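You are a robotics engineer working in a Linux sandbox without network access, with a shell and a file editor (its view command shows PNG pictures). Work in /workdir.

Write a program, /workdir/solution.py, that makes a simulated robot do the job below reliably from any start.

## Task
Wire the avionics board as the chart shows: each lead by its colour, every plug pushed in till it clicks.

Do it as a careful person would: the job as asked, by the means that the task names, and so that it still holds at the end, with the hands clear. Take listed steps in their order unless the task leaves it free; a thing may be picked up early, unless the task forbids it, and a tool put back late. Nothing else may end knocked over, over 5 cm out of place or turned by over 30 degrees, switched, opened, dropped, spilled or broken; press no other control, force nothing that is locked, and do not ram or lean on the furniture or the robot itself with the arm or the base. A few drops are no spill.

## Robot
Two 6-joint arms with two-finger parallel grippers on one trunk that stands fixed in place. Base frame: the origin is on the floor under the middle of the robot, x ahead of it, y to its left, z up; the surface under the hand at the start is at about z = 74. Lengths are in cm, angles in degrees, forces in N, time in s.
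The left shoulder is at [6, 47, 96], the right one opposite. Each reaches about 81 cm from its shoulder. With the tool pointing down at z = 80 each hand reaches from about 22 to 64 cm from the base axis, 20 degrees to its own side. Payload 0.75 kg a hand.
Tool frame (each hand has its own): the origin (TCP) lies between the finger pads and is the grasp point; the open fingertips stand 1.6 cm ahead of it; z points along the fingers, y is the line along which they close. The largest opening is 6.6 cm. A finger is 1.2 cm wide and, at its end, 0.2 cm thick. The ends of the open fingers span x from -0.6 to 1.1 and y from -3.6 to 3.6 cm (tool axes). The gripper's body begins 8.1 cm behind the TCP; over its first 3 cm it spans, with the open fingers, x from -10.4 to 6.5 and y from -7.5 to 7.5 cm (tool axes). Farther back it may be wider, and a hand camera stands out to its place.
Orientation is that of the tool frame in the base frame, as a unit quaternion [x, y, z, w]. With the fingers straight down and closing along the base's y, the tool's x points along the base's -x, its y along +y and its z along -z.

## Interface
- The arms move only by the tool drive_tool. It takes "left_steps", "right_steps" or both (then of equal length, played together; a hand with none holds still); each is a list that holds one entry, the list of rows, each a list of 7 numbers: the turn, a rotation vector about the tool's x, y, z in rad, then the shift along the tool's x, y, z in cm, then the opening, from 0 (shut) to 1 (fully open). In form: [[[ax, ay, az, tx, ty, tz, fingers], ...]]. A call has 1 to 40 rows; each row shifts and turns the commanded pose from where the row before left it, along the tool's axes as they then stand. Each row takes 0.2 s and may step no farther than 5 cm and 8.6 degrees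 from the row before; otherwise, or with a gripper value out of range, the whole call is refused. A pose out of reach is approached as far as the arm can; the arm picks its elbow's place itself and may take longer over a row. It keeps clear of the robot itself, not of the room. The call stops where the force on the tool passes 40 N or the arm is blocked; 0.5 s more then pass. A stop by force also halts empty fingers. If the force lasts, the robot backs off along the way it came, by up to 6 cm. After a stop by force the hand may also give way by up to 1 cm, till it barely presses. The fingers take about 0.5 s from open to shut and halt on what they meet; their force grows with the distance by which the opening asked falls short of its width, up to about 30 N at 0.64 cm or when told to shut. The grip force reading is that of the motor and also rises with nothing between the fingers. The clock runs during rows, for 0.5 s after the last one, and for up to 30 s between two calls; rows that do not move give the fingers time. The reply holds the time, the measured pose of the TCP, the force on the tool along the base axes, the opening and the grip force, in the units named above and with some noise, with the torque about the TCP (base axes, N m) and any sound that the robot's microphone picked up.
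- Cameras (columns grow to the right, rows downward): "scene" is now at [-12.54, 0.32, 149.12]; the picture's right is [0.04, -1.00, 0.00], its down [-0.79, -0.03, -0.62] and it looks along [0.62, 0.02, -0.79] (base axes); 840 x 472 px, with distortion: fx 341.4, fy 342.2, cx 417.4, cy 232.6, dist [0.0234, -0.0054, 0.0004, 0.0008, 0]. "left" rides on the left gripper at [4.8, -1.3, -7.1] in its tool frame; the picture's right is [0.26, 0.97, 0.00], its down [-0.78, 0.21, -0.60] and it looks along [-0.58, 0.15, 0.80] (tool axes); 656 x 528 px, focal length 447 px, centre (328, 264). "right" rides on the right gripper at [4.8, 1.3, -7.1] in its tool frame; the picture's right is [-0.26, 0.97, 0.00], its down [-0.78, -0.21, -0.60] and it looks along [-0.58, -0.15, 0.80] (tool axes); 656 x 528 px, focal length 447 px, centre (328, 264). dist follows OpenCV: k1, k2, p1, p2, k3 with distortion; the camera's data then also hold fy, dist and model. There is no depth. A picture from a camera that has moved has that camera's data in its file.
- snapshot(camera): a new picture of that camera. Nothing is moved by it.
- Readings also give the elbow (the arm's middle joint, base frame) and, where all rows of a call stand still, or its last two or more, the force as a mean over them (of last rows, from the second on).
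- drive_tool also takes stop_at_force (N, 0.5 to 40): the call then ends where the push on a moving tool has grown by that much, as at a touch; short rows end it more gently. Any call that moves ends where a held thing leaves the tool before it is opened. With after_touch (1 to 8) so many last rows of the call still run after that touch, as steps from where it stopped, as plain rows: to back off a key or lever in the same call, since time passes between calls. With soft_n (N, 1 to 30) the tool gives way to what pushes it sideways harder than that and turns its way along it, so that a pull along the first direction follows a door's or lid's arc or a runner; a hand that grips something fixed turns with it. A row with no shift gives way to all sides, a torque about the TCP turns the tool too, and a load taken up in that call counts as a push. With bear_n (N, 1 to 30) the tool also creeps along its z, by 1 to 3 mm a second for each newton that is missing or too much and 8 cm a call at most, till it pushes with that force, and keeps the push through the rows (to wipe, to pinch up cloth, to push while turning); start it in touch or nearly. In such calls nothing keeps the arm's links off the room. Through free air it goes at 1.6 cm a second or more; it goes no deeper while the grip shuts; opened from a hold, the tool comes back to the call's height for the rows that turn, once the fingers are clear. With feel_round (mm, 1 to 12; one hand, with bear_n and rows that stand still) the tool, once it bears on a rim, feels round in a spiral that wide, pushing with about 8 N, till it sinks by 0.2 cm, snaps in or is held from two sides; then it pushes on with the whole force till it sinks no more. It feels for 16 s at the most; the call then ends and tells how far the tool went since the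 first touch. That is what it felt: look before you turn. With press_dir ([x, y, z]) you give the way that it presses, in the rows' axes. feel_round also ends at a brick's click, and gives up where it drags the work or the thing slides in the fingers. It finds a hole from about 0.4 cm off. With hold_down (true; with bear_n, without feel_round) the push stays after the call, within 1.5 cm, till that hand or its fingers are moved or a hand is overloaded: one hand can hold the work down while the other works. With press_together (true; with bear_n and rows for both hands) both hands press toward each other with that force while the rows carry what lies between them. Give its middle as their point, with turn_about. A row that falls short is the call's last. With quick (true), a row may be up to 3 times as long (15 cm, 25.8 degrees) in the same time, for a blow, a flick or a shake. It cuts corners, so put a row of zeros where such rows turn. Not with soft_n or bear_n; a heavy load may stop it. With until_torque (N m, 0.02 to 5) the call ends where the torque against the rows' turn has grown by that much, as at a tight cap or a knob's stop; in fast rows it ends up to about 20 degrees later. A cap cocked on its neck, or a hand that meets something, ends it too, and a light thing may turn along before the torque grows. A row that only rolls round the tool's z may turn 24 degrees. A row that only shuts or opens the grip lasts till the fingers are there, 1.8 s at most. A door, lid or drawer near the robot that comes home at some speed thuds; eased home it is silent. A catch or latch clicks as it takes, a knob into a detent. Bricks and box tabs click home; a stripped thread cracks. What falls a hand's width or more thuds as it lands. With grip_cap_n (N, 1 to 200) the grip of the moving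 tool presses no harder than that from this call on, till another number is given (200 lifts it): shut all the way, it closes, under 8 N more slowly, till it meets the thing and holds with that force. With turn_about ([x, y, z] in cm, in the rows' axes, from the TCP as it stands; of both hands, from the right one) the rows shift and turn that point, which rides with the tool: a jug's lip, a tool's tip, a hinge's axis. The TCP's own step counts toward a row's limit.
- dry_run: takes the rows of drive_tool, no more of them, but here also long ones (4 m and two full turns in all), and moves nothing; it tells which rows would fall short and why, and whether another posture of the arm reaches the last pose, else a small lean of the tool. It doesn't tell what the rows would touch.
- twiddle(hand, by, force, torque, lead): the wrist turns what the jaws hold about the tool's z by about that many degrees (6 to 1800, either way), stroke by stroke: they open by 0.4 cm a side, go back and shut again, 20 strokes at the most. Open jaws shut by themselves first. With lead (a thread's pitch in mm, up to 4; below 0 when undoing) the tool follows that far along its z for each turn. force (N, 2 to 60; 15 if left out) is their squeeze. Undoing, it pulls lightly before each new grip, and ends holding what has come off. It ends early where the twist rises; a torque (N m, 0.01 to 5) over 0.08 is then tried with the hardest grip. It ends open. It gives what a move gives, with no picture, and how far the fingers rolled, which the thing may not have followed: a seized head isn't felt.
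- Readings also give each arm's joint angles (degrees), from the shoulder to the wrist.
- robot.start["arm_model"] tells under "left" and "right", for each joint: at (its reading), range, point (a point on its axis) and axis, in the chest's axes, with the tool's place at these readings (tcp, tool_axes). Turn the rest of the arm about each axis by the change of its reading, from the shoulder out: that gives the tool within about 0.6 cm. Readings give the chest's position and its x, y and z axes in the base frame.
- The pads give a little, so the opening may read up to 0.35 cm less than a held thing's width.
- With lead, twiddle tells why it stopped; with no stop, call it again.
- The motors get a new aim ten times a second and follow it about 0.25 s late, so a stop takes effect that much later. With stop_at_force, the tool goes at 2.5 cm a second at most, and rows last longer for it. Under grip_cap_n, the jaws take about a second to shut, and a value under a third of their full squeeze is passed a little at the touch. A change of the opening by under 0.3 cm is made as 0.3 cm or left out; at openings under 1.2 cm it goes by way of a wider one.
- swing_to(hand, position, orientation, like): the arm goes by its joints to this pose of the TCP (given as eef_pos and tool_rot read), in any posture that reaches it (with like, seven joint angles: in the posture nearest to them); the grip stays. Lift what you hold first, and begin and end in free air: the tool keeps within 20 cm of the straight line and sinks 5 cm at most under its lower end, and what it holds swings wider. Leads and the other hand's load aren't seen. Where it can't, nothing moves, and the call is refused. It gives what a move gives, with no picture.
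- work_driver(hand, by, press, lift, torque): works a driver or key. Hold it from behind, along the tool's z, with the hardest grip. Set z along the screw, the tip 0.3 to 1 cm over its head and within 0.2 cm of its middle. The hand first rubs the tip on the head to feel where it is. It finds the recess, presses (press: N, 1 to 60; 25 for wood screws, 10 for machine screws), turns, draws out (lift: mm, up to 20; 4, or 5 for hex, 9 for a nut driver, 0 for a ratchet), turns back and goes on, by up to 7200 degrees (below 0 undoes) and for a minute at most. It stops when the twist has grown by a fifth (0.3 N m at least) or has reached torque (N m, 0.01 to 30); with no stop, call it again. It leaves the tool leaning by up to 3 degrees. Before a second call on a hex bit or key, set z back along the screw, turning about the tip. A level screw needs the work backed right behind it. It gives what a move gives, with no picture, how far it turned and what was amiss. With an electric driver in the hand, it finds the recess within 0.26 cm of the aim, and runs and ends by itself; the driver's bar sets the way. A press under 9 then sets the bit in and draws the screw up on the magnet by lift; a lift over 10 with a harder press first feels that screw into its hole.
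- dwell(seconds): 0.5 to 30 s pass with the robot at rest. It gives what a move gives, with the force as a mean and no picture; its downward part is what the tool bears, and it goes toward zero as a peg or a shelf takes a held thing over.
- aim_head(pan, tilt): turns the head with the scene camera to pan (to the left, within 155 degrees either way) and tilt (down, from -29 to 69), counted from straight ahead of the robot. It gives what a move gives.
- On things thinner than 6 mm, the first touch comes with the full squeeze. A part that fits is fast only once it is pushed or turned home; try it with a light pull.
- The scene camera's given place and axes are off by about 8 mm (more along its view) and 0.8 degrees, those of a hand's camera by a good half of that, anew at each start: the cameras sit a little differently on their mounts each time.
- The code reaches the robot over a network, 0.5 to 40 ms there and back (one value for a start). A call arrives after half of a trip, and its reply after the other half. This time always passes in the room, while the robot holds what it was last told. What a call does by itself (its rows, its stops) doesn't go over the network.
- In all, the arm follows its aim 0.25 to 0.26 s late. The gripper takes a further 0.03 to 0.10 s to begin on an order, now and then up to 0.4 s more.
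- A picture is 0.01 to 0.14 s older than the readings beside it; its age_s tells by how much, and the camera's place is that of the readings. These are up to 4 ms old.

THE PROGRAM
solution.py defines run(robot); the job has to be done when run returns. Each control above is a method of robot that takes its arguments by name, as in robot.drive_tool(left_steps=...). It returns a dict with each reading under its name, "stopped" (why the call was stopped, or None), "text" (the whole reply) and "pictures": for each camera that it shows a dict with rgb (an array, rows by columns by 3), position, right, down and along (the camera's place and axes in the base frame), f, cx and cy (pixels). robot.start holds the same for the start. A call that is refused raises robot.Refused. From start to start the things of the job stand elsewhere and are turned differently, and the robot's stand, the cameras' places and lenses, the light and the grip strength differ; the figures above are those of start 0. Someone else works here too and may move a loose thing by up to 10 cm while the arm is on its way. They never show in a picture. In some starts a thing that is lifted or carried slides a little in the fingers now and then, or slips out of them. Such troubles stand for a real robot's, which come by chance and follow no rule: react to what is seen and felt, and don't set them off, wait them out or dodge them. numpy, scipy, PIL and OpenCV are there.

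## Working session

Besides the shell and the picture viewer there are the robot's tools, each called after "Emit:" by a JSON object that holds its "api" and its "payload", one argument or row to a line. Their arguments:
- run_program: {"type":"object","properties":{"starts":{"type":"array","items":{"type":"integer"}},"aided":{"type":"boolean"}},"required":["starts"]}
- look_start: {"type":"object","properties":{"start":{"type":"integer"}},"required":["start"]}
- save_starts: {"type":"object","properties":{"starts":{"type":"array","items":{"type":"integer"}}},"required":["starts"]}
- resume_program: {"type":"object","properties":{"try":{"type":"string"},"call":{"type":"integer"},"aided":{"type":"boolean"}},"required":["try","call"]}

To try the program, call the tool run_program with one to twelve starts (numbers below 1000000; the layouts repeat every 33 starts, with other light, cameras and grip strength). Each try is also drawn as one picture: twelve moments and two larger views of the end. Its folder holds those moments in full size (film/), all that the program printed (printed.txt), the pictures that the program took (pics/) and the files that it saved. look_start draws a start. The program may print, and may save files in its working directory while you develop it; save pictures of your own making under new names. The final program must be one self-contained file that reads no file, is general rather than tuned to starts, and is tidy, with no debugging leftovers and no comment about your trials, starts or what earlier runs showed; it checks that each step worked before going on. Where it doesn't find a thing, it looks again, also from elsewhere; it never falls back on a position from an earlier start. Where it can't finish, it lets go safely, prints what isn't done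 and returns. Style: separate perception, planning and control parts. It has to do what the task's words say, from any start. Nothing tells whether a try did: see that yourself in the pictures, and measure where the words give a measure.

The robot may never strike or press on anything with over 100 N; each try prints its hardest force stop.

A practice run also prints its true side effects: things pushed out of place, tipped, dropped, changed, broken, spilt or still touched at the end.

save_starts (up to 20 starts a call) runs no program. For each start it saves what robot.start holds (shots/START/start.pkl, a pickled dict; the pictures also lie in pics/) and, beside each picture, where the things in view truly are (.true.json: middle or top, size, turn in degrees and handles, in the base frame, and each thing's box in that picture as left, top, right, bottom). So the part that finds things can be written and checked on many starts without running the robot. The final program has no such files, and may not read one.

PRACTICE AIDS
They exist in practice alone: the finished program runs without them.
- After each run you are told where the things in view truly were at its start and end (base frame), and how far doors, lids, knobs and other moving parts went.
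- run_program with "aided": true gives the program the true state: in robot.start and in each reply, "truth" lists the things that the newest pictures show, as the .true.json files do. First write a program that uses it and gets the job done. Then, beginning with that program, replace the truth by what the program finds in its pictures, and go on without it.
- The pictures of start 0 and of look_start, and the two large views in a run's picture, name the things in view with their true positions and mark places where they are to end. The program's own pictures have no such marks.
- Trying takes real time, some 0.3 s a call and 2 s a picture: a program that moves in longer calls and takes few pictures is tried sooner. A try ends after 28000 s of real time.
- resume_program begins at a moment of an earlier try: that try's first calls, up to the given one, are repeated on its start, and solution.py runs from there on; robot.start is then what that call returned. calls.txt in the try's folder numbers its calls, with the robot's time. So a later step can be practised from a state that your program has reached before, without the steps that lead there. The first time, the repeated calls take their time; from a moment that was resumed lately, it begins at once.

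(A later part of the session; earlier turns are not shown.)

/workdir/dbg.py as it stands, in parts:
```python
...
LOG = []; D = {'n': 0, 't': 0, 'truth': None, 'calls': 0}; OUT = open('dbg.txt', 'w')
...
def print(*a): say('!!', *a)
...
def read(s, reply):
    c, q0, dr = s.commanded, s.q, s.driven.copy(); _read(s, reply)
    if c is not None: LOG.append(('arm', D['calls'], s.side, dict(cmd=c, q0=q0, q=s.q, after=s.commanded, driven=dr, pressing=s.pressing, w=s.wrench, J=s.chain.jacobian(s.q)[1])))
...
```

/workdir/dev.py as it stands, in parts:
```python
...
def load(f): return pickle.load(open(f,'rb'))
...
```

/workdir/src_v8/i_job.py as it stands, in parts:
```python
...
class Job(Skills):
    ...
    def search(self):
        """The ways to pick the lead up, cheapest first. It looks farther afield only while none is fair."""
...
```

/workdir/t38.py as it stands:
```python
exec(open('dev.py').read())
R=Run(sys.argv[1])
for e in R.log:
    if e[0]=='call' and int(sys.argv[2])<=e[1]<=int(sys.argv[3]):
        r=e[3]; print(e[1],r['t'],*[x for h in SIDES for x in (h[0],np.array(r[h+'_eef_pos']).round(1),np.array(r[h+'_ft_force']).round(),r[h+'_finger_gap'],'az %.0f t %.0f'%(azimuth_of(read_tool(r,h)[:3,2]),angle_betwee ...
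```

View /workdir/v/m.png

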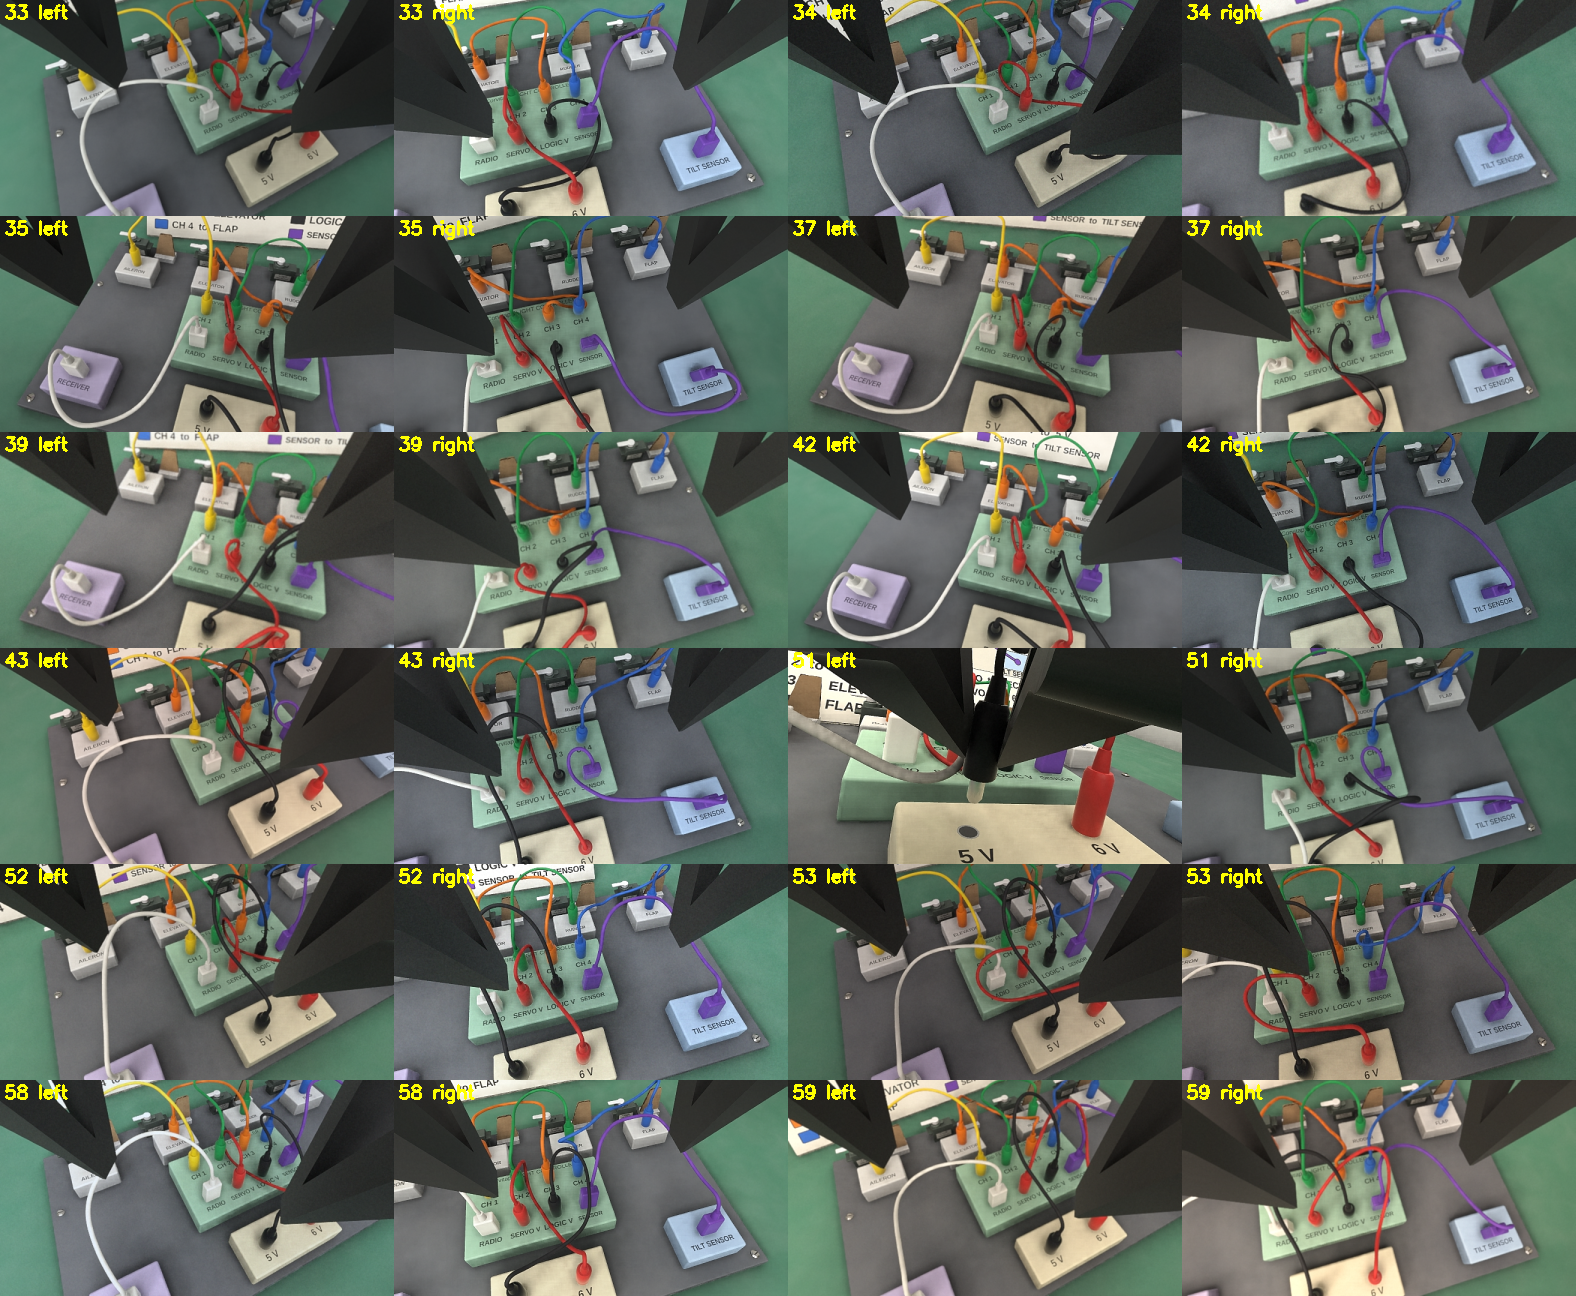

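```bash
cd /workdir && cat sh.sh; ./sh.sh 025 37 385 480 150 | grep -v "settled" | head -90
```

```text
#!/bin/bash
# sh.sh RUN START t0 t1 : log lines between two sim times
awk -v a=$3 -v b=$4 '$1>=a&&$1<=b' runs/$1_start$2/dbg.txt | grep -v '>> stops so far' | sed 's/  */ /g; s/ | stops so far.*//; s/\[ /[/g; s/ \]/]/g' | cut -c1-${5:-150}
 385 c254 press [-0. -0. -6.] tip [0.04 0.01 -0.28] F [1. -0. 5.] gap 1.04
 387 c255 press [-0. -0. -11.] tip [0.02 0.01 -0.79] F [4. -3. 4.] gap 1.04
 388 c256 press [0. 0. -12.] tip [0.07 0.01 -1.01] F [-3. 2. 13.] gap 1.04
 389 c257 >> heard: snap
 389 c257 press [0. 0. -15.] tip [0.04 0.01 -1.47] F [3. -2. 11.] gap 1.04
 397 c262 LAY_DOWN yellow
 397 c262 RESULT yellow True
 397 c263 pic 69 scene
 402 c267 pic 44 lying ([52.1, -38.4], -1, 0.98, 0.0) ([24.8, -38.5], -180, 0.96, 0.0)
 402 c267 pic 45 lying ([52.2, -38.4], 0, 0.98, 0.0) ([24.8, -38.5], -180, 0.89, 0.0)
 402 c267 TAKE_FROM_TABLE blue right
 409 c269 pic 72 mark 0.95 at [24.79 -38.6 74.48] moved [0.04 -0.11 -0.08] tilt 88 
 410 c271 pic 73 mark 0.96 at [24.78 -38.63 74.44] moved [-0.01 -0.03 -0.04] tilt 87 
 413 c274 closed right 1.05 grip [-0.04 -0. 1.22] slant 50 az -179 
 415 c276 pic 74 mark 0.94 at [24.86 -38.65 80.51] moved [-0.04 0.01 0.02] tilt 89 
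 415 c276 hold right True [0. 0.01 1.22] slant 49 gap 1.05
 415 c276 PLAN blue
 415 c276 plan 11.9 left CH4 {'left': 'plug', 'right': 'plug'}
 415 c276 PASS_LOOSE_PLUG blue right
 431 c280 pic 75 mark 0.99 at [34.78 -9.42 91.61] moved [0.96 -0.59 -0.27] tilt 2 
 432 c282 pic 76 mark 0.99 at [34.78 -9.36 91.63] moved [0.95 -0.53 -0.25] tilt 2 
 432 c282 TAKE_HANGING blue left plug
 434 c285 pic 77 mark 1.00 at [34.7 -9.16 91.54] moved [-0.08 0.2 -0.09] tilt 3 
 436 c287 pic 78 mark 0.99 at [34.65 -9. 91.54] moved [-0.05 0.15 0.] tilt 4 
 438 c289 closed left 1.05 grip [0.27 0. 0.79] slant 50 az -96 
 438 c290 pic 79 mark 0.99 at [34.77 -9. 91.63] moved [-0. -0.03 0.04] tilt 4 
 438 c290 hold left True [0.21 0. 0.8] slant 50 gap 1.05
 438 c290 PLAN blue
 438 c290 plan 11.8 left CH4 {'left': 'plug', 'right': 'plug'}
 438 c290 PLUG_IN blue left CH4
 445 c293 pic 80 mark 0.86 at [40.12 -8.56 80.64] moved [-0.01 0.01 -0.02] tilt 0 
 445 c293 hold left True [0.24 0.01 0.8] slant 50 gap 1.05
 445 c293 pic 80 left sockets 1 shift [0.01 0.01 0.01]
 449 c296 press [-0. -0. -6.] tip [0.01 0.01 -0.42] F [-1. 2. 7.] gap 1.05
 450 c297 press [-0. -0. -11.] tip [0.06 0.01 -0.83] F [-1. 2. 10.] gap 1.05
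 451 c298 press [0. 0. -12.] tip [0.1 -0.05 -0.91] F [-7. 9. 18.] gap 1.05
 452 c299 press [-5. 6. -15.] tip [0.08 -0.06 -0.96] F [-3. 5. 21.] gap 1.05
 453 c300 >> heard: snap
 453 c300 press [-6. 8. -20.] tip [-0.02 0.06 -1.48] F [3. -4. 21.] gap 1.05
 459 c305 >> heard: pop | stopped in row 3 (left hand): the force on the tool passed its limit at 40 N (the readings are from after the stop); the com
 459 c305 !! blue lead: a move was stopped: stopped in row 3 (left hand): the force on the tool passed its limit at 40 N (the readings are from after 
 459 c305 RECOVER blue
 464 c308 >> heard: pop
 464 c308 PLUG_IN blue right FLAP
 471 c311 pic 81 mark 0.94 at [45.21 -18.9 80.85] moved [0.03 -0.01 -0.03] tilt 1 
 471 c311 hold right True [-0. 0. 1.26] slant 50 gap 1.04
 471 c311 pic 81 right sockets 1 shift [0.07 0.01 0.09]
 473 c313 press [-0. -0. -6.] tip [0.02 -0.13 -0.31] F [-0. -2. 6.] gap 1.04
 475 c314 press [-0. -0. -11.] tip [0.1 -0.12 -0.88] F [4. 2. 6.] gap 1.04
 476 c315 press [0. 0. -12.] tip [0.14 -0.13 -1.08] F [-1. -1. 13.] gap 1.04
 477 c316 >> heard: snap
 477 c316 press [0. 0. -15.] tip [0.14 -0.13 -1.57] F [-0. -1. 13.] gap 1.04
```

```bash
cd /workdir && python t38.py 025_start37 300 309; cat t62.py; ./sh.sh 025 37 478 900 150 | grep -v "settled\|press" | head -90
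```

```text
300 453.4 l [39.4 -8.7 79.1] [ 3. -4. 21.] 1.05 az -31 t 49 r [ 35.4 -20.7  90.4] [-2. -0.  1.] 1.04 az 75 t 51
301 454.6 l [39.4 -8.7 79.2] [-0.  2.  1.] 1.05 az -31 t 49 r [ 35.4 -20.7  90.3] [0. 0. 1.] 1.04 az 75 t 51
302 455.6 l [39.2 -9.  79.3] [-1.  1.  1.] 2.03 az -31 t 49 r [ 35.4 -20.7  90.3] [-1. -0.  1.] 1.04 az 75 t 51
303 456.8 l [36.9 -7.8 82.9] [ 2. -5. -2.] 2.05 az -31 t 49 r [ 35.4 -20.7  90.3] [-1.  0.  1.] 1.04 az 75 t 51
304 458.0 l [34.6 -4.9 86.3] [  7. -12. -11.] 2.05 az -29 t 47 r [ 35.4 -20.7  90.3] [0. 0. 0.] 1.04 az 75 t 51
305 459.2 l [33.6  1.1 81.6] [0. 2. 0.] 2.04 az -15 t 39 r [ 35.3 -20.8  90.2] [1. 0. 0.] 1.04 az 76 t 51
306 460.0 l [33.6  0.6 82. ] [-1.  4. -0.] 2.04 az -17 t 39 r [ 35.4 -20.8  90.2] [0. 0. 0.] 1.04 az 76 t 51
307 461.2 l [31.4  0.6 86.4] [ 3. -5. -5.] 2.05 az -18 t 40 r [ 35.4 -20.8  90.2] [1. 0. 1.] 1.04 az 76 t 51
308 463.9 l [ 30.4  35.2 100.4] [ 3. -2.  0.] 2.05 az -69 t 4 r [ 35.4 -20.8  90.2] [-0.  0.  0.] 1.04 az 76 t 51
309 469.8 l [30.2 35.4 99.8] [-2.  2. -2.] 2.05 az -92 t 2 r [ 44.1 -20.3  85.7] [-0. -0.  2.] 1.04 az -35 t 45
import cv2,glob,os,sys,numpy as np
ims=[]
for a in sys.argv[3:]:
    run,st,ns=a.split(':')
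    fs=[f for f in sorted(glob.glob(f'runs/{run}_start{st}/pics/*.png'),key=lambda f:int(os.path.basename(f).split('_')[0])) if not os.path.basename(f).startswith('000')]
    for n in ns.split(','):
        f=fs[int(n)-1]; im=cv2.imread(f)
        im=cv2.resize(im[60:324,256:584],(656,528),interpolation=cv2.INTER_CUBIC) if 'scene' in f else im[::-1,::-1].copy()
        cv2.putText(im,f'{run} s{st} {n}',(5,25),0,.9,(0,0,255),2); ims.append(cv2.resize(im,None,fx=float(sys.argv[2]),fy=float(sys.argv[2]),interpolation=cv2.INTER_AREA))
c=int(sys.argv[1]); ims+=[ims[0]*0]*(-len(ims)%c)
cv2.imwrite('v/m.png',np.vstack([np.hstack(ims[i:i+c]) for i in range(0,len(ims),c)]))
 485 c321 LAY_DOWN blue
 485 c321 RESULT blue True
 485 c322 pic 82 scene
 485 c322 LOOK_OVER blue
 485 c322 RECOVER blue
 492 c327 pic 83 NO black expected [36.04 -5.5 78.49]
 492 c327 pic 83 NO black expected [29.62 -1.34 78.49]
 500 c332 pic 85 lying ([47.6, 22.8], 4, np.float64(0.98), 0.0) ([20.5, 20.8], -177, np.float64(0.75), 0.0) ([43.4, 11.5], -90, np.float64(0.68), 0.02
 522 c340 pic 89 lying ([23.0, 27.3], 98, 0.69, 0.0)
 571 c366 !! black lead: the lead lies out of reach
 571 c366 RECOVER black
 578 c371 pic 103 lying ([25.6, 30.2], 104, 0.69, 0.0)
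 581 c373 pic 104 lying ([42.1, 43.7], 52, 0.73, 0.0) ([47.1, 15.1], 108, 0.72, 1.04)
 589 c377 TAKE_FROM_TABLE black left
 595 c379 pic 107 NO black expected [42.12 43.73 74.56]
 595 c379 !! black lead: the plug isn't where it was
 595 c379 RECOVER black
 625 c396 pic 113 lying ([30.7, 38.6], 40, 0.7, 0.0)
 653 c410 pic 120 lying ([27.0, -4.4], 90, 0.69, 1.04)
 673 c420 TAKE_FROM_TABLE black left
 678 c422 pic 126 NO black expected [30.71 38.64 74.52]
 678 c422 !! black lead: the plug isn't where it was
 678 c422 RECOVER black
 706 c438 pic 132 lying ([36.9, 49.0], 68, 0.7, 0.0)
 732 c452 pic 139 lying ([26.9, -1.4], -77, 0.73, 0.73) ([26.9, -5.3], 78, 0.68, 0.74)
 753 c462 TAKE_FROM_TABLE black left
 759 c464 pic 145 mark 0.88 at [33.78 44.17 74.43] moved [-3.07 -4.86 -0.09] tilt 87 
 761 c466 pic 146 mark 0.83 at [32.26 48.15 74.21] moved [-1.52 3.98 -0.21] tilt 88 
 767 c471 closed left 2.5 grip [-0.12 -0.01 1.21] slant 50 az 59 
 767 c471 !! black lead: the left fingers closed to 0.00 cm
 767 c471 RECOVER black
 793 c486 pic 151 lying ([31.1, 29.0], 85, 0.7, 0.0)
 842 c512 TAKE_FROM_TABLE black left
 847 c514 pic 165 mark 0.89 at [30.38 31.62 74.73] moved [-0.72 2.65 0.19] tilt 80 
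 849 c516 pic 166 NO black expected [30.38 31.62 74.73]
 849 c516 !! black lead: the plug isn't where it was
 849 c516 RECOVER black
 857 c521 LAY_DOWN black
 857 c521 RESULT black False
 857 c522 pic 167 scene
 859 c524 pic 168 lying ([47.5, 22.7], 4, np.float64(0.96), 0.0) ([20.2, 20.8], -176, np.float64(0.9), 0.0)
 872 c530 TAKE_FROM_TABLE white left
 880 c532 pic 172 mark 1.00 at [47.46 22.68 74.35] moved [-0.08 -0.05 -0.03] tilt 91 roll -1
 881 c534 pic 173 mark 0.96 at [47.48 22.71 74.31] moved [0.02 0.02 -0.04] tilt 91 roll -0
 885 c538 closed left 1.59 grip [-0.06 0. 1.28] slant 50 az 3 
 887 c540 pic 174 mark 0.93 at [47.65 22.28 80.41] moved [-0. 0. 0.02] tilt 91 roll -0
 887 c540 hold left True [-0.05 -0. 1.26] slant 51 gap 1.59
 887 c540 PLAN white
 887 c540 plan 0.8 right RADIO {'right': 'plug', 'left': 'plug'}
 887 c540 PASS_LOOSE_PLUG white left
```

```bash
cd /workdir && cat src/g_control.py src/f_planning.py
```

```text
# =============================================================================
# Control: the arms and the cameras
# =============================================================================

TOUCH = 5.0


class Setback(Exception):
    """A step didn't work out; the job takes stock and tries again."""


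class Arm:
    """One arm's readings, and the lag by which friction and load keep each joint behind its command."""
    LAG_BACK = np.radians([-0.14, -1.1, -0.33, -0.25, -0.27, -0.13])
    LAG_FORTH = np.radians([0.21, 0.45, 0.33, 0.22, 0.26, 0.26])
    GIVE = np.radians(1 / np.array([6.0, 4.6, 5.5, 1.25, 2.9, 0.25]))

    def __init__(self, side, start):
        self.side = side
        self.chain = Chain(start["arm_model"][side], pose(np.transpose(start["chest axes"]), start["chest position"]))
        self.q = self.commanded = None
        self.driven, self.pressing = np.zeros(6), False
        self.read(start)
        self.opening = 0.0 if self.gap < 2 else min(1.0, self.gap / FULL_GAP)

    def read(self, reply):
        """Takes new readings. In free air they also correct what is believed of the command, which isn't read."""
        self.reported = pose(Rotation.from_quat(reply[self.side + "_tool_rot"]).as_matrix(), reply[self.side + "_eef_pos"])
        before, self.q = self.q, self.chain.solve(self.reported, np.radians(reply[self.side + "_joint angles"])[self.chain.moving])
        self.gap = reply[self.side + "_finger_gap"]
        self.wrench = np.r_[reply[self.side + "_ft_force"], reply[self.side + "_ft_torque"]]
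        if self.commanded is None:
            self.commanded, self.pressing = self.q, False
        elif not self.pressing:
            lag, moved = self.commanded - self.q, np.degrees(abs(self.q - before))
            usual = np.where(self.driven > 0, self.LAG_FORTH, self.LAG_BACK)
            lag += abs(self.driven) * np.interp(moved, (1, 5), (0.6, 1)) * (usual - lag)
            self.commanded = self.q + np.clip(lag, self.LAG_BACK - np.radians(0.4), self.LAG_FORTH + np.radians(0.4))
        self.driven = np.zeros(6)

    def rows_through(self, commands):
        last, rows = self.chain.forward(self.commanded), []
        for command in commands:
            twist = twist_between(last, self.chain.forward(command))
            twist *= min(1.0, 4.9 / max(1e-6, np.linalg.norm(twist[:3])), 0.148 / max(1e-6, np.linalg.norm(twist[3:])))
            rows.append([*map(float, twist[3:]), *map(float, twist[:3]), self.opening])
            last = nudged(last, twist)
        self.commanded = self.chain.solve(last, commands[-1])
        return rows

    def free_rows(self, path):
        """Rows that take the joints through a path in free air, each joint led by its lag."""
        reached, lag, commands = self.q, self.commanded - self.q, []
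        for q in path:
            moves = abs(q - reached) > np.radians(0.08)
            self.driven = np.where(moves, np.sign(q - reached), self.driven)
            lag = np.where(moves, np.where(q > reached, self.LAG_FORTH, self.LAG_BACK), lag)
            reached = np.where(moves, q, reached)
            commands.append(reached + lag)
        return self.rows_through(commands)

    def pressing_rows(self, q, point, force, direction, count):
        """Rows that make a point of the tool press with a force, and with no other, as it moves on in a direction from q."""
        T, J = self.chain.jacobian(q)
        load = self.GIVE * (J.T @ np.r_[force, np.cross(T[:3, :3] @ point, force)]) / 100
        turns = np.linalg.solve(J, np.r_[unit(direction), 0, 0, 0])
        friction = np.interp(np.degrees(turns), (-0.2, 0.2), (0, 1))
        command = q + load + self.LAG_BACK + friction * (self.LAG_FORTH - self.LAG_BACK)
        self.pressing = True
        return self.rows_through(np.linspace(self.commanded, command, count + 1)[1:])

    def relaxing_rows(self, count):
        """Rows that take the push off where the tool now is."""
        return self.rows_through(np.linspace(self.commanded, self.q + (self.LAG_BACK + self.LAG_FORTH) / 2, count + 1)[1:])


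class Hands:
    """Moves both hands in true coordinates and takes pictures."""

    def __init__(self, robot):
        self.robot = robot
        self.arms = {side: Arm(side, robot.start) for side in SIDES}
        self.given_mounts = {side: inverse(arm.reported) @ Picture(robot.start["pictures"][side]).pose for side, arm in self.arms.items()}
        self.calibration = Calibration({side: arm.chain for side, arm in self.arms.items()}, self.given_mounts)
        self.gains = {side: np.ones(3) for side in SIDES}
        self.clicks = self.pops = 0

    def snapshot(self, camera):
        return self.robot.snapshot(camera=camera)["pictures"][camera]

    def look(self, side):
        """A hand camera's picture. Its given place also tells how far the arm has crept since the last readings."""
        picture, arm = Picture(self.snapshot(side), self.gains[side]), self.arms[side]
        arm.q = arm.chain.solve(picture.pose @ inverse(self.given_mounts[side]), arm.q)
        picture.pose = self.calibration.camera(side, arm.q)
        hide_fingers(picture, self.calibration.mount(side), arm.gap)
        return picture

    def tool(self, side):
        return self.calibration.tool(side, self.arms[side].q)

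    def absorb(self, reply):
        for arm in self.arms.values():
            arm.read(reply)
        self.clicks += "snap" in str(reply.get("heard"))
        self.pops += "pop" in str(reply.get("heard"))
        return reply

    def drive(self, rows):
        """Plays each hand's rows. A stop makes the measured pose the commanded one."""
        try:
            reply = self.robot.drive_tool(**{side + "_steps": [steps] for side, steps in rows.items()})
        except self.robot.Refused as refusal:
            for side in rows:
                self.arms[side].commanded = self.arms[side].q
            raise Setback(f"a move was refused: {refusal}")
        if reply["stopped"]:
            for side in rows:
                self.arms[side].commanded = None
        return self.absorb(reply)

    def wait(self, seconds):
        self.absorb(self.robot.dwell(seconds=seconds))

    def set_gap(self, side, gap):
        self.arms[side].opening = float(np.clip(gap / FULL_GAP, 0, 1))
        self.drive({side: [[0.0] * 6 + [self.arms[side].opening]]})

    def readings_for(self, side, tool):
        chain = self.arms[side].chain
        q = chain.posture(tool)
        return self.calibration.readings_for(side, tool, self.arms[side].q if q is None else q)

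    def sweep(self, ends, lift=0.0, speed=20.0, smooth=False):
        """Takes the hands to these readings in one go, at a speed in cm a second."""
        count = 1
        for side, end in ends.items():
            arm = self.arms[side]
            path = [arm.q] + arm.chain.between(arm.q, end, np.linspace(0, 1, 9)[1:], lift)
            tools = [arm.chain.forward(q) for q in path]
            twists = np.array([twist_between(a, b) for a, b in zip(tools, tools[1:])])
            pace = max(np.linalg.norm(twists[:, :3], axis=1).max() / (0.2 * speed),
                       np.degrees(np.linalg.norm(twists[:, 3:], axis=1).max()) / 7.5,
                       np.degrees(abs(np.diff(path, axis=0)).max()) / 12)
            count = max(count, int(np.ceil(8 * pace * (1.5 if smooth else 1))))
        shares = np.linspace(0, 1, count + 1)[1:]
        if smooth:
            shares = shares ** 2 * (3 - 2 * shares)
        paths = {side: self.arms[side].chain.between(self.arms[side].q, end, shares, lift) for side, end in ends.items()}
        for done in range(0, count, 40):
            reply = self.drive({side: self.arms[side].free_rows(path[done:done + 40]) for side, path in paths.items()})
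            if reply["stopped"]:
                raise Setback("a move was stopped: " + reply["stopped"])

    def move(self, side, tool, **options):
        self.sweep({side: self.readings_for(side, tool)}, **options)

    def settle(self, side, tool, point, tolerance=0.15, tries=4):
        """Corrects until a point that rides with the tool is where the pose puts it."""
        for _ in range(tries):
            if np.linalg.norm(carry(self.tool(side), point) - carry(tool, point)) < tolerance:
                break
            self.move(side, tool)

    def press(self, side, tool, point, force, slide=(0, 0, 0)):
        """Pushes down (or pulls up) at a point of the tool, with the tool at a true pose that it may have to slide to."""
        direction = 0.15 * np.sign(force[2]) * UP + slide
        reply = self.drive({side: self.arms[side].pressing_rows(self.readings_for(side, tool), point, force, direction, 3)})
        if reply["stopped"]:
            raise Setback("a push was stopped: " + reply["stopped"])

    def relax(self, side):
        arm = self.arms[side]
        if arm.pressing:
            self.drive({side: arm.relaxing_rows(3)})
            arm.pressing = False

# =============================================================================
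# Planning: where the hands may be, and how they get there
# =============================================================================

PINCH = np.array([0.2, 0, 0.9])
PLUG_GRIP = np.array([0, 0, -1.5])
CORD_GRIP = CORD_END - [0, 0, 2.5]
SLANT, CORD_SLANT = 50, 75
TIP_BALLS, FINGER_BALLS = 12, 32
CORD_ARCH = 1.5


def grip_pose(point, slant, across=False):
    """A plug's pose in the tool's frame, pinched at a point, with its pin slanting from the fingers towards the camera."""
    axes = rotation([0, np.radians(slant), 0]) @ rotation([0, 0, np.pi / 2 * across])
    return pose(axes, PINCH) @ pose(None, -point)


def upright(place, azimuth):
    """Pose of a plug that points down, with its width across the azimuth."""
    return pose(tool_axes(azimuth, 0), place)


def hanging_from(cord_end, direction, length):
    """Where the middle of a plug comes to rest on a length of cord that leaves its hold in a direction."""
    bend = angle_between(direction, -UP) / 180
    aside = unit(direction * [1, 1, 0]) * 4.1 * bend ** 2
    return cord_end + aside - UP * (length - 4.2 * bend ** 2 + MIDDLE[2] - CORD_END[2])


@dataclass
class Stance:
    """A hand's true pose with the arm's joint angles, the balls that it fills, and how awkward it is."""
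    side: str
    tool: np.ndarray
    q: np.ndarray
    balls: np.ndarray
    cost: float


def cheapest(options, key=first):
    """The option of the least cost, or None if none is possible."""
    best = min(options, key=key, default=None)
    return None if best is None or key(best) == np.inf else best


def best_stance(stances):
    return cheapest(stances, lambda stance: stance.cost)


def gap_between(balls, others):
    if not len(balls) or not len(others):
        return np.inf
    apart = np.linalg.norm(balls[:, None, :3] - others[None, :, :3], axis=2)
    return (apart - balls[:, 3:] - others[:, 3]).min()


def hand_gap(balls, others):
    """Clearance between two hands. Finger and finger are granted more, since they have to meet at a plug."""
    return min(gap_between(balls[:FINGER_BALLS], others[:FINGER_BALLS]) + 1.3,
               gap_between(balls[FINGER_BALLS:], others), gap_between(balls[:FINGER_BALLS], others[FINGER_BALLS:]))


def crowding(gap, least, plenty):
    """Cost of a clearance: none from plenty on, and endless under the least."""
    lack = max(0.0, (plenty - gap) / (plenty - least))
    return np.inf if lack > 1 else 10 * lack ** 2 + 20 * lack ** 10


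class MouthSearch:
    """Where a socket's mouth may lie beside the aim, along the camera's line of sight and across it."""
    CATCH, HEIGHT_PER_DEPTH = 0.13, -0.6

    def __init__(self, azimuth, doubt):
        self.axes = np.array([heading(azimuth), heading(azimuth + 90)])
        self.places = np.array(list(product(np.linspace(-0.6, 0.6, 25), repeat=2)))
        self.odds, self.touched = (1 + np.sum((self.places / doubt) ** 2, 1) / 5) ** -3.5, False

    def caught(self, places):
        """The chance that a pin set down at each of these places slips into a mouth at each place."""
        return np.exp(-(np.linalg.norm(places[..., None, :] - self.places, axis=-1) / self.CATCH) ** 3)

    def best(self):
        return self.places[np.argmax(self.caught(self.places) @ self.odds)] @ self.axes

    def missed(self, offset):
        """Takes in where the pin came to stand. A top that is higher than it looked is also nearer to the camera."""
        self.odds *= 1 - 0.85 * self.caught(self.axes @ offset)
        if not self.touched:
            self.odds *= 0.2 + np.exp(-((offset[2] - self.HEIGHT_PER_DEPTH * self.places[:, 0]) / 0.1) ** 2)
        self.touched = True


class Planner:
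    """Knows what stands in the room, and rates poses and ways of the hands.

    Up to whim is added to each cost at random, so that a step that has failed is next tried in another way.
    """
    STAND = ((-20, 0, 70), (40, 70, 15))

    def __init__(self, calibration, wall_y):
        self.calibration, self.chains, self.wall_y = calibration, calibration.chains, wall_y
        self.seated = {}
        self.whim, self.dice = 0.0, np.random.default_rng(0)
        depth = SOCKET_HEIGHT / 2
        modules = [((*middle, -depth), (*size, depth)) for middle, size, _ in MODULES]
        others = [((0, 0, -SOCKET_HEIGHT), (*PLATE_HALF, SOCKET_HEIGHT - PLATE_DEPTH)),
                  ((10.3, 0, 0), (1.2, PLATE_HALF[1], 4.2)), ((29, 0, 0), (10, 24, 30)), ((0, 0, -SOCKET_HEIGHT - 50), (200, 200, 50))]
        self.boxes = np.array(modules + others)

    @property
    def table_z(self):
        return self.calibration.board()[2, 3] - SOCKET_HEIGHT

    def free_sockets(self):
        return [name for name in SOCKETS if name not in self.seated]

    def plug_balls(self, seated):
        """The plugs in these sockets with the first bit of their cords."""
        return np.array([(*self.calibration.socket(name) + height * UP, radius) for name, plug in seated.items()
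                         for height, radius in ((0.9, plug.width / 2), (2.0, plug.width / 2), (3.1, 0.35), (4.0, 0.1))]).reshape(-1, 4)

    def room_gap(self, balls):
        """Least clearance between the balls and what is fixed in the room."""
        def to_boxes(points, boxes):
            beyond = np.abs(points[:, None] - boxes[:, 0]) - boxes[:, 1]
            return (np.linalg.norm(np.maximum(beyond, 0), axis=2) + np.minimum(beyond.max(2), 0)).min(1)

        on_board = to_boxes(carry(inverse(self.calibration.board()), balls[:, :3]), self.boxes)
        nearest = np.minimum.reduce([on_board, to_boxes(balls[:, :3], np.array([self.STAND])), balls[:, 1] - self.wall_y - 1.5])
        return (nearest - balls[:, 3]).min()

    def balls(self, side, tool, q, gap):
        local = gripper_balls(side, gap)
        points = self.chains[side].links(q)[1]
        forearm = [(*points[4] + share * (points[2] - points[4]), 3.5) for share in (0.17, 0.34, 0.5, 0.75, 1)]
        return np.vstack([np.column_stack([carry(tool, local[:, :3]), local[:, 3]]), forearm])

    @staticmethod
    def strain(q):
        """Cost of a posture that nears a joint's stop, the straight elbow or the straight wrist."""
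        _, shoulder, elbow, twist, bend, roll = np.degrees(q)
        return (crowding(shoulder, -28, -10) + crowding(-shoulder, -65, -56) + crowding(elbow, 30, 52)
                + crowding(-elbow, -165, -145) + crowding(-abs(twist), -160, -110) + crowding(bend, 12, 28)
                + crowding(-bend, -120, -108) + crowding(-abs(roll), -167, -145))

    def stance(self, side, tool, gap, others=(), seated=None):
        """Rates a hand's pose among the room, the seated plugs and other stances; the fingertips may touch the room.

        A hand that points back to its own side costs more, for it winds the cord round its fingers on the way there.
        """
        q = self.chains[side].posture(tool)
        cost = np.inf if q is None else self.strain(q)
        if cost == np.inf:
            return Stance(side, tool, q, np.zeros((0, 4)), cost)
        balls = self.balls(side, tool, q, gap)
        cost += crowding(self.room_gap(balls[TIP_BALLS:]), 0.1, 1.5)
        cost += crowding(gap_between(balls, self.plug_balls(self.seated if seated is None else seated)), -0.4, 1.2)
        cost += max((crowding(hand_gap(balls, other.balls), 1.5, 5) for other in others), default=0)
        cost += 25 * ramp(tool[1, 2] * OUTWARD[side], 0.45, 0.75)
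        return Stance(side, tool, q, balls, cost + self.whim * self.dice.random())

    def route(self, starts, goals, gaps, tether, detours):
        """Legs that take the hands from their readings to the goals' with room to spare, or None.

        A leg is a goal for each hand that moves and the height of its arch. tether(tools) tells by how much
        the lead in hand would be overstretched. The detours are readings to go by if no direct way is free.
        """
        plugs = np.vstack([self.plug_balls(self.seated) + [0, 0, rise, 0] for rise in (0, CORD_ARCH)])

        def room(postures):
            tools = {side: self.calibration.tool(side, postures[side]) for side in SIDES}
            balls = {side: self.balls(side, tools[side], postures[side], gaps[side]) for side in SIDES}
            fixed = min(min(self.room_gap(balls[side]), gap_between(balls[side], plugs)) for side in goals)
            return np.array([fixed, gap_between(*balls.values()), -tether(tools)])

        def shortfall(postures, legs, bearable):
            postures, worst = dict(postures), 0.0
            for ends, lift in legs:
                shares = np.linspace(0, 1, 16)[1:]
                paths = {side: self.chains[side].between(postures[side], ends[side], shares, lift) for side in ends}
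                for k in range(len(shares)):
                    postures.update({side: path[k] for side, path in paths.items()})
                    worst = max(worst, (wanted - room(postures)).max())
                    if worst >= bearable:
                        return worst
            return worst

        def direct(postures, ends, bearable):
            orders = [[ends]] + [[{side: ends[side]} for side in order] for order in permutations(ends) if len(ends) > 1]
            best = (bearable, None)
            for lift, order in product((0, 4, 8, 14), orders):
                legs = [(part, lift) for part in order]
                best = min(best, (shortfall(postures, legs, best[0]), legs), key=first)
                if best[0] <= 0:
                    break
            return best

        wanted = np.minimum.reduce([[2.5, 3.0, 0.0], room(starts), room({**starts, **goals})]) - 0.3
        best = direct(starts, goals, 1.2)
        for via in detours:
            if best[0] < 0.5:
                break
            there = direct(starts, via, best[0])
            onward = direct({**starts, **via}, goals, best[0]) if there[1] else there
            if onward[1]:
                best = (max(there[0], onward[0]), there[1] + onward[1])
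        return best[1]
```

```bash
cd /workdir && grep -E "RESULT|plan " runs/025_start37/dbg.txt | cut -c1-100; python t62.py 3 0.7 025:37:69,80,82,83,85,89
```

```text
   64 c44   plan 1.6 right ELEVATOR {'right': 'plug', 'left': 'plug'}
   86 c57   plan 1.4 right ELEVATOR {'right': 'plug', 'left': 'plug'}
  126 c85 RESULT orange True
  146 c100   plan 1.0 left CH2 {'left': 'plug', 'right': 'plug'}
  170 c113   plan 1.3 left CH2 {'left': 'plug', 'right': 'plug'}
  218 c149 RESULT green True
  244 c164   plan 0.9 right 5 V {'right': 'plug', 'left': 'plug'}
  267 c179   plan 1.2 right LOGIC V {'right': 'plug', 'left': 'plug'}
  314 c209 RESULT black True
  333 c223   plan 0.9 right CH1 {'right': 'plug', 'left': 'plug'}
  355 c236   plan 1.8 right CH1 {'right': 'plug', 'left': 'plug'}
  397 c262 RESULT yellow True
  415 c276   plan 11.9 left CH4 {'left': 'plug', 'right': 'plug'}
  438 c290   plan 11.8 left CH4 {'left': 'plug', 'right': 'plug'}
  485 c321 RESULT blue True
  857 c521 RESULT black False
  887 c540   plan 0.8 right RADIO {'right': 'plug', 'left': 'plug'}
  911 c553   plan 1.5 right RADIO {'right': 'plug', 'left': 'plug'}
  958 c581 RESULT white True
  981 c595   plan 2.7 left TILT SENSOR {'left': 'across', 'right': 'plug'}
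 1004 c608   plan 2.6 left TILT SENSOR {'left': 'across', 'right': 'plug'}
 1050 c639 RESULT purple True
 1069 c653   plan 1.6 left 6 V {'left': 'plug', 'right': 'plug'}
 1094 c668   plan 1.6 left 6 V {'left': 'plug', 'right': 'plug'}
 1136 c698 RESULT red True
 1156 c713   plan 30.3 right LOGIC V {'right': 'plug', 'left': 'plug'}
 1182 c728   plan 30.9 right LOGIC V {'right': 'plug', 'left': 'plug'}
 1195 c732   plan 5.7 left 5 V {'left': 'plug', 'right': 'plug'}
 1215 c748   plan 5.7 left 5 V {'left': 'plug', 'right': 'plug'}
 1274 c795 RESULT black True
```

View /workdir/v/m.png

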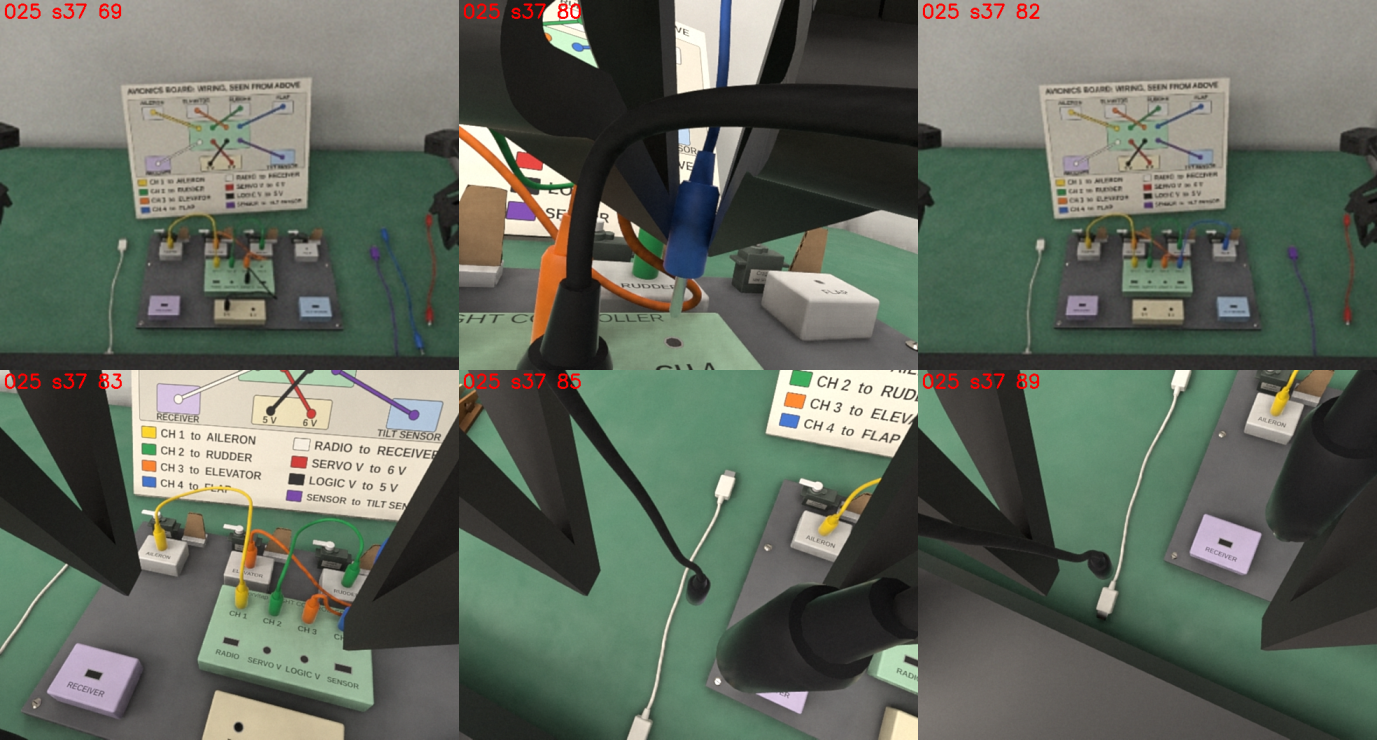

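```bash
cd /workdir && cat t38.py; cat > t70.py <<'E'
"""forces on the way out after each insertion"""
import sys, glob, pickle, re, numpy as np
from scipy.spatial.transform import Rotation
np.set_printoptions(precision=0, suppress=True)
rows=[]
for run in sys.argv[1:]:
    for d in sorted(glob.glob(f'runs/{run}_start*')):
        try: LOG,_=pickle.load(open(d+'/log.pkl','rb'))
        except Exception: continue
        calls={e[1]:e[3] for e in LOG if e[0]=='call'}
        L=open(d+'/dbg.txt').read().split('\n'); order=[]
        for i,l in enumerate(L):
            m=re.search(r'c(\d+) RESULT (\w+) True',l)
            if m: order.append(m[2][:2] if m[2]!='black' else 'K')
            m=re.search(r'c(\d+) PLUG_IN (\w+) (\w+) (.*)',l)
            if not m: continue
            c0,col,side,sock=int(m[1]),m[2],m[3],m[4]
            ks=[k for k in sorted(calls) if k>c0]
            g0=calls[ks[0]][side+'_finger_gap']
            ko=next((k for k in ks if calls[k][side+'_finger_gap']>g0+.4),None)
            if ko is None: continue
            F=[np.array(calls[k][side+'_ft_force']) for k in (ko+1,ko+2) if k in calls]
            z=Rotation.from_quat(calls[ko][side+'_tool_rot']).as_matrix()[:,2]
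            pop=any('pop' in str(calls[k].get('heard')) for k in range(ko,ko+5) if k in calls)
            rows.append((max(np.linalg.norm(f) for f in F),d[5:],ko,col,side,sock,round(np.degrees(np.arctan2(z[1],z[0]))),F,pop,','.join(order)))
rows.sort(key=lambda r:-r[0])
print(len(rows),np.percentile([r[0] for r in rows],[50,90,97,99]))
for r in rows[:16]+[r for r in rows[16:] if r[8]]: print('%.0f'%r[0],*r[1:7],*r[7],'POP'*r[8],r[9])
E
python t70.py 017 018 019 025; for d in runs/019_start* runs/025_start*; do echo ${d#runs/} $(grep "RESULT.*True" $d/dbg.txt | awk '{print $4}' | sed 's/black/K/' | cut -c1-2); done
```

```text
exec(open('dev.py').read())
R=Run(sys.argv[1])
for e in R.log:
    if e[0]=='call' and int(sys.argv[2])<=e[1]<=int(sys.argv[3]):
        r=e[3]; print(e[1],r['t'],*[x for h in SIDES for x in (h[0],np.array(r[h+'_eef_pos']).round(1),np.array(r[h+'_ft_force']).round(),r[h+'_finger_gap'],'az %.0f t %.0f'%(azimuth_of(read_tool(r,h)[:3,2]),angle_between(read_tool(r,h)[:3,2],-UP)))])
739 [6. 7. 8. 9.]
18 025_start37 302 blue left CH4 -31 [ 2. -5. -2.] [  7. -12. -11.] POP or,gr,K,ye
10 017_start24 417 purple right TILT SENSOR 95 [4. 5. 7.] [0. 1. 0.]  or,gr,ye,bl,wh
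10 017_start24 417 purple right SENSOR 95 [4. 5. 7.] [0. 1. 0.]  or,gr,ye,bl,wh
10 017_start24 417 purple right TILT SENSOR 95 [4. 5. 7.] [0. 1. 0.]  or,gr,ye,bl,wh
9 019_start12 466 red left 6 V -38 [ 2. -8. -3.] [ 2. -6. -3.]  or,gr,ye,bl,wh,pu
9 019_start22 483 red left 6 V -30 [ 4. -7. -4.] [ 2. -6. -2.]  or,gr,ye,bl,wh,pu
9 019_start30 256 yellow right CH1 -11 [ 3.  7. -4.] [ 1.  5. -3.]  or,gr
9 025_start37 67 orange right ELEVATOR -4 [ 4.  7. -3.] [ 2.  7. -2.]  
9 025_start52 462 red left 6 V -103 [ 5. -6. -3.] [ 6. -4. -2.]  or,gr,ye,bl,wh,pu
9 025_start33 241 yellow right CH1 0 [ 4.  7. -3.] [ 3.  6. -1.]  or,gr,K
8 018_start29 245 yellow right CH1 -1 [ 4.  6. -4.] [ 3.  7. -2.]  K,or,gr
8 019_start5 275 yellow right CH1 -1 [ 3.  7. -3.] [ 3.  6. -2.]  K,or,gr
8 019_start7 83 orange left ELEVATOR -19 [ 4. -6. -4.] [ 3. -6. -2.]  
8 025_start35 189 yellow right CH1 -13 [ 3.  7. -3.] [ 2.  6. -1.]  or,gr
8 019_start28 129 green left CH2 -29 [ 3. -7. -3.] [ 4. -6. -2.]  or
8 019_start22 131 green left CH2 -30 [ 4. -7. -3.] [ 3. -6. -2.]  or
019_start12 or gr ye bl wh pu re K
019_start13 or gr ye bl wh pu re K
019_start16 or gr ye bl wh pu re K
019_start22 or gr ye bl wh pu re K
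019_start26 or gr ye re wh K
019_start28 or gr ye bl wh pu re K
019_start3 or gr ye bl wh pu re K
019_start30 or gr ye bl wh pu re K
019_start31 or gr K ye bl wh pu re
019_start32 or gr ye bl K wh pu re
019_start5 K or gr ye bl wh pu re
019_start7 or gr ye bl wh pu re K
025_start33 or gr K ye bl wh pu re
025_start34 or gr ye bl K wh pu re
025_start35 or gr ye bl wh pu re K
025_start37 or gr K ye bl wh pu re K
025_start39 or gr ye bl wh pu re K
025_start42 or gr ye bl wh pu re K
025_start43 or gr ye bl wh pu re K
025_start51 or gr ye bl wh pu re K
025_start52 or gr ye bl wh pu re K
025_start53 or gr ye bl wh pu re K
025_start58 or gr ye bl wh pu re K
025_start59 or gr ye re bl wh pu K
```

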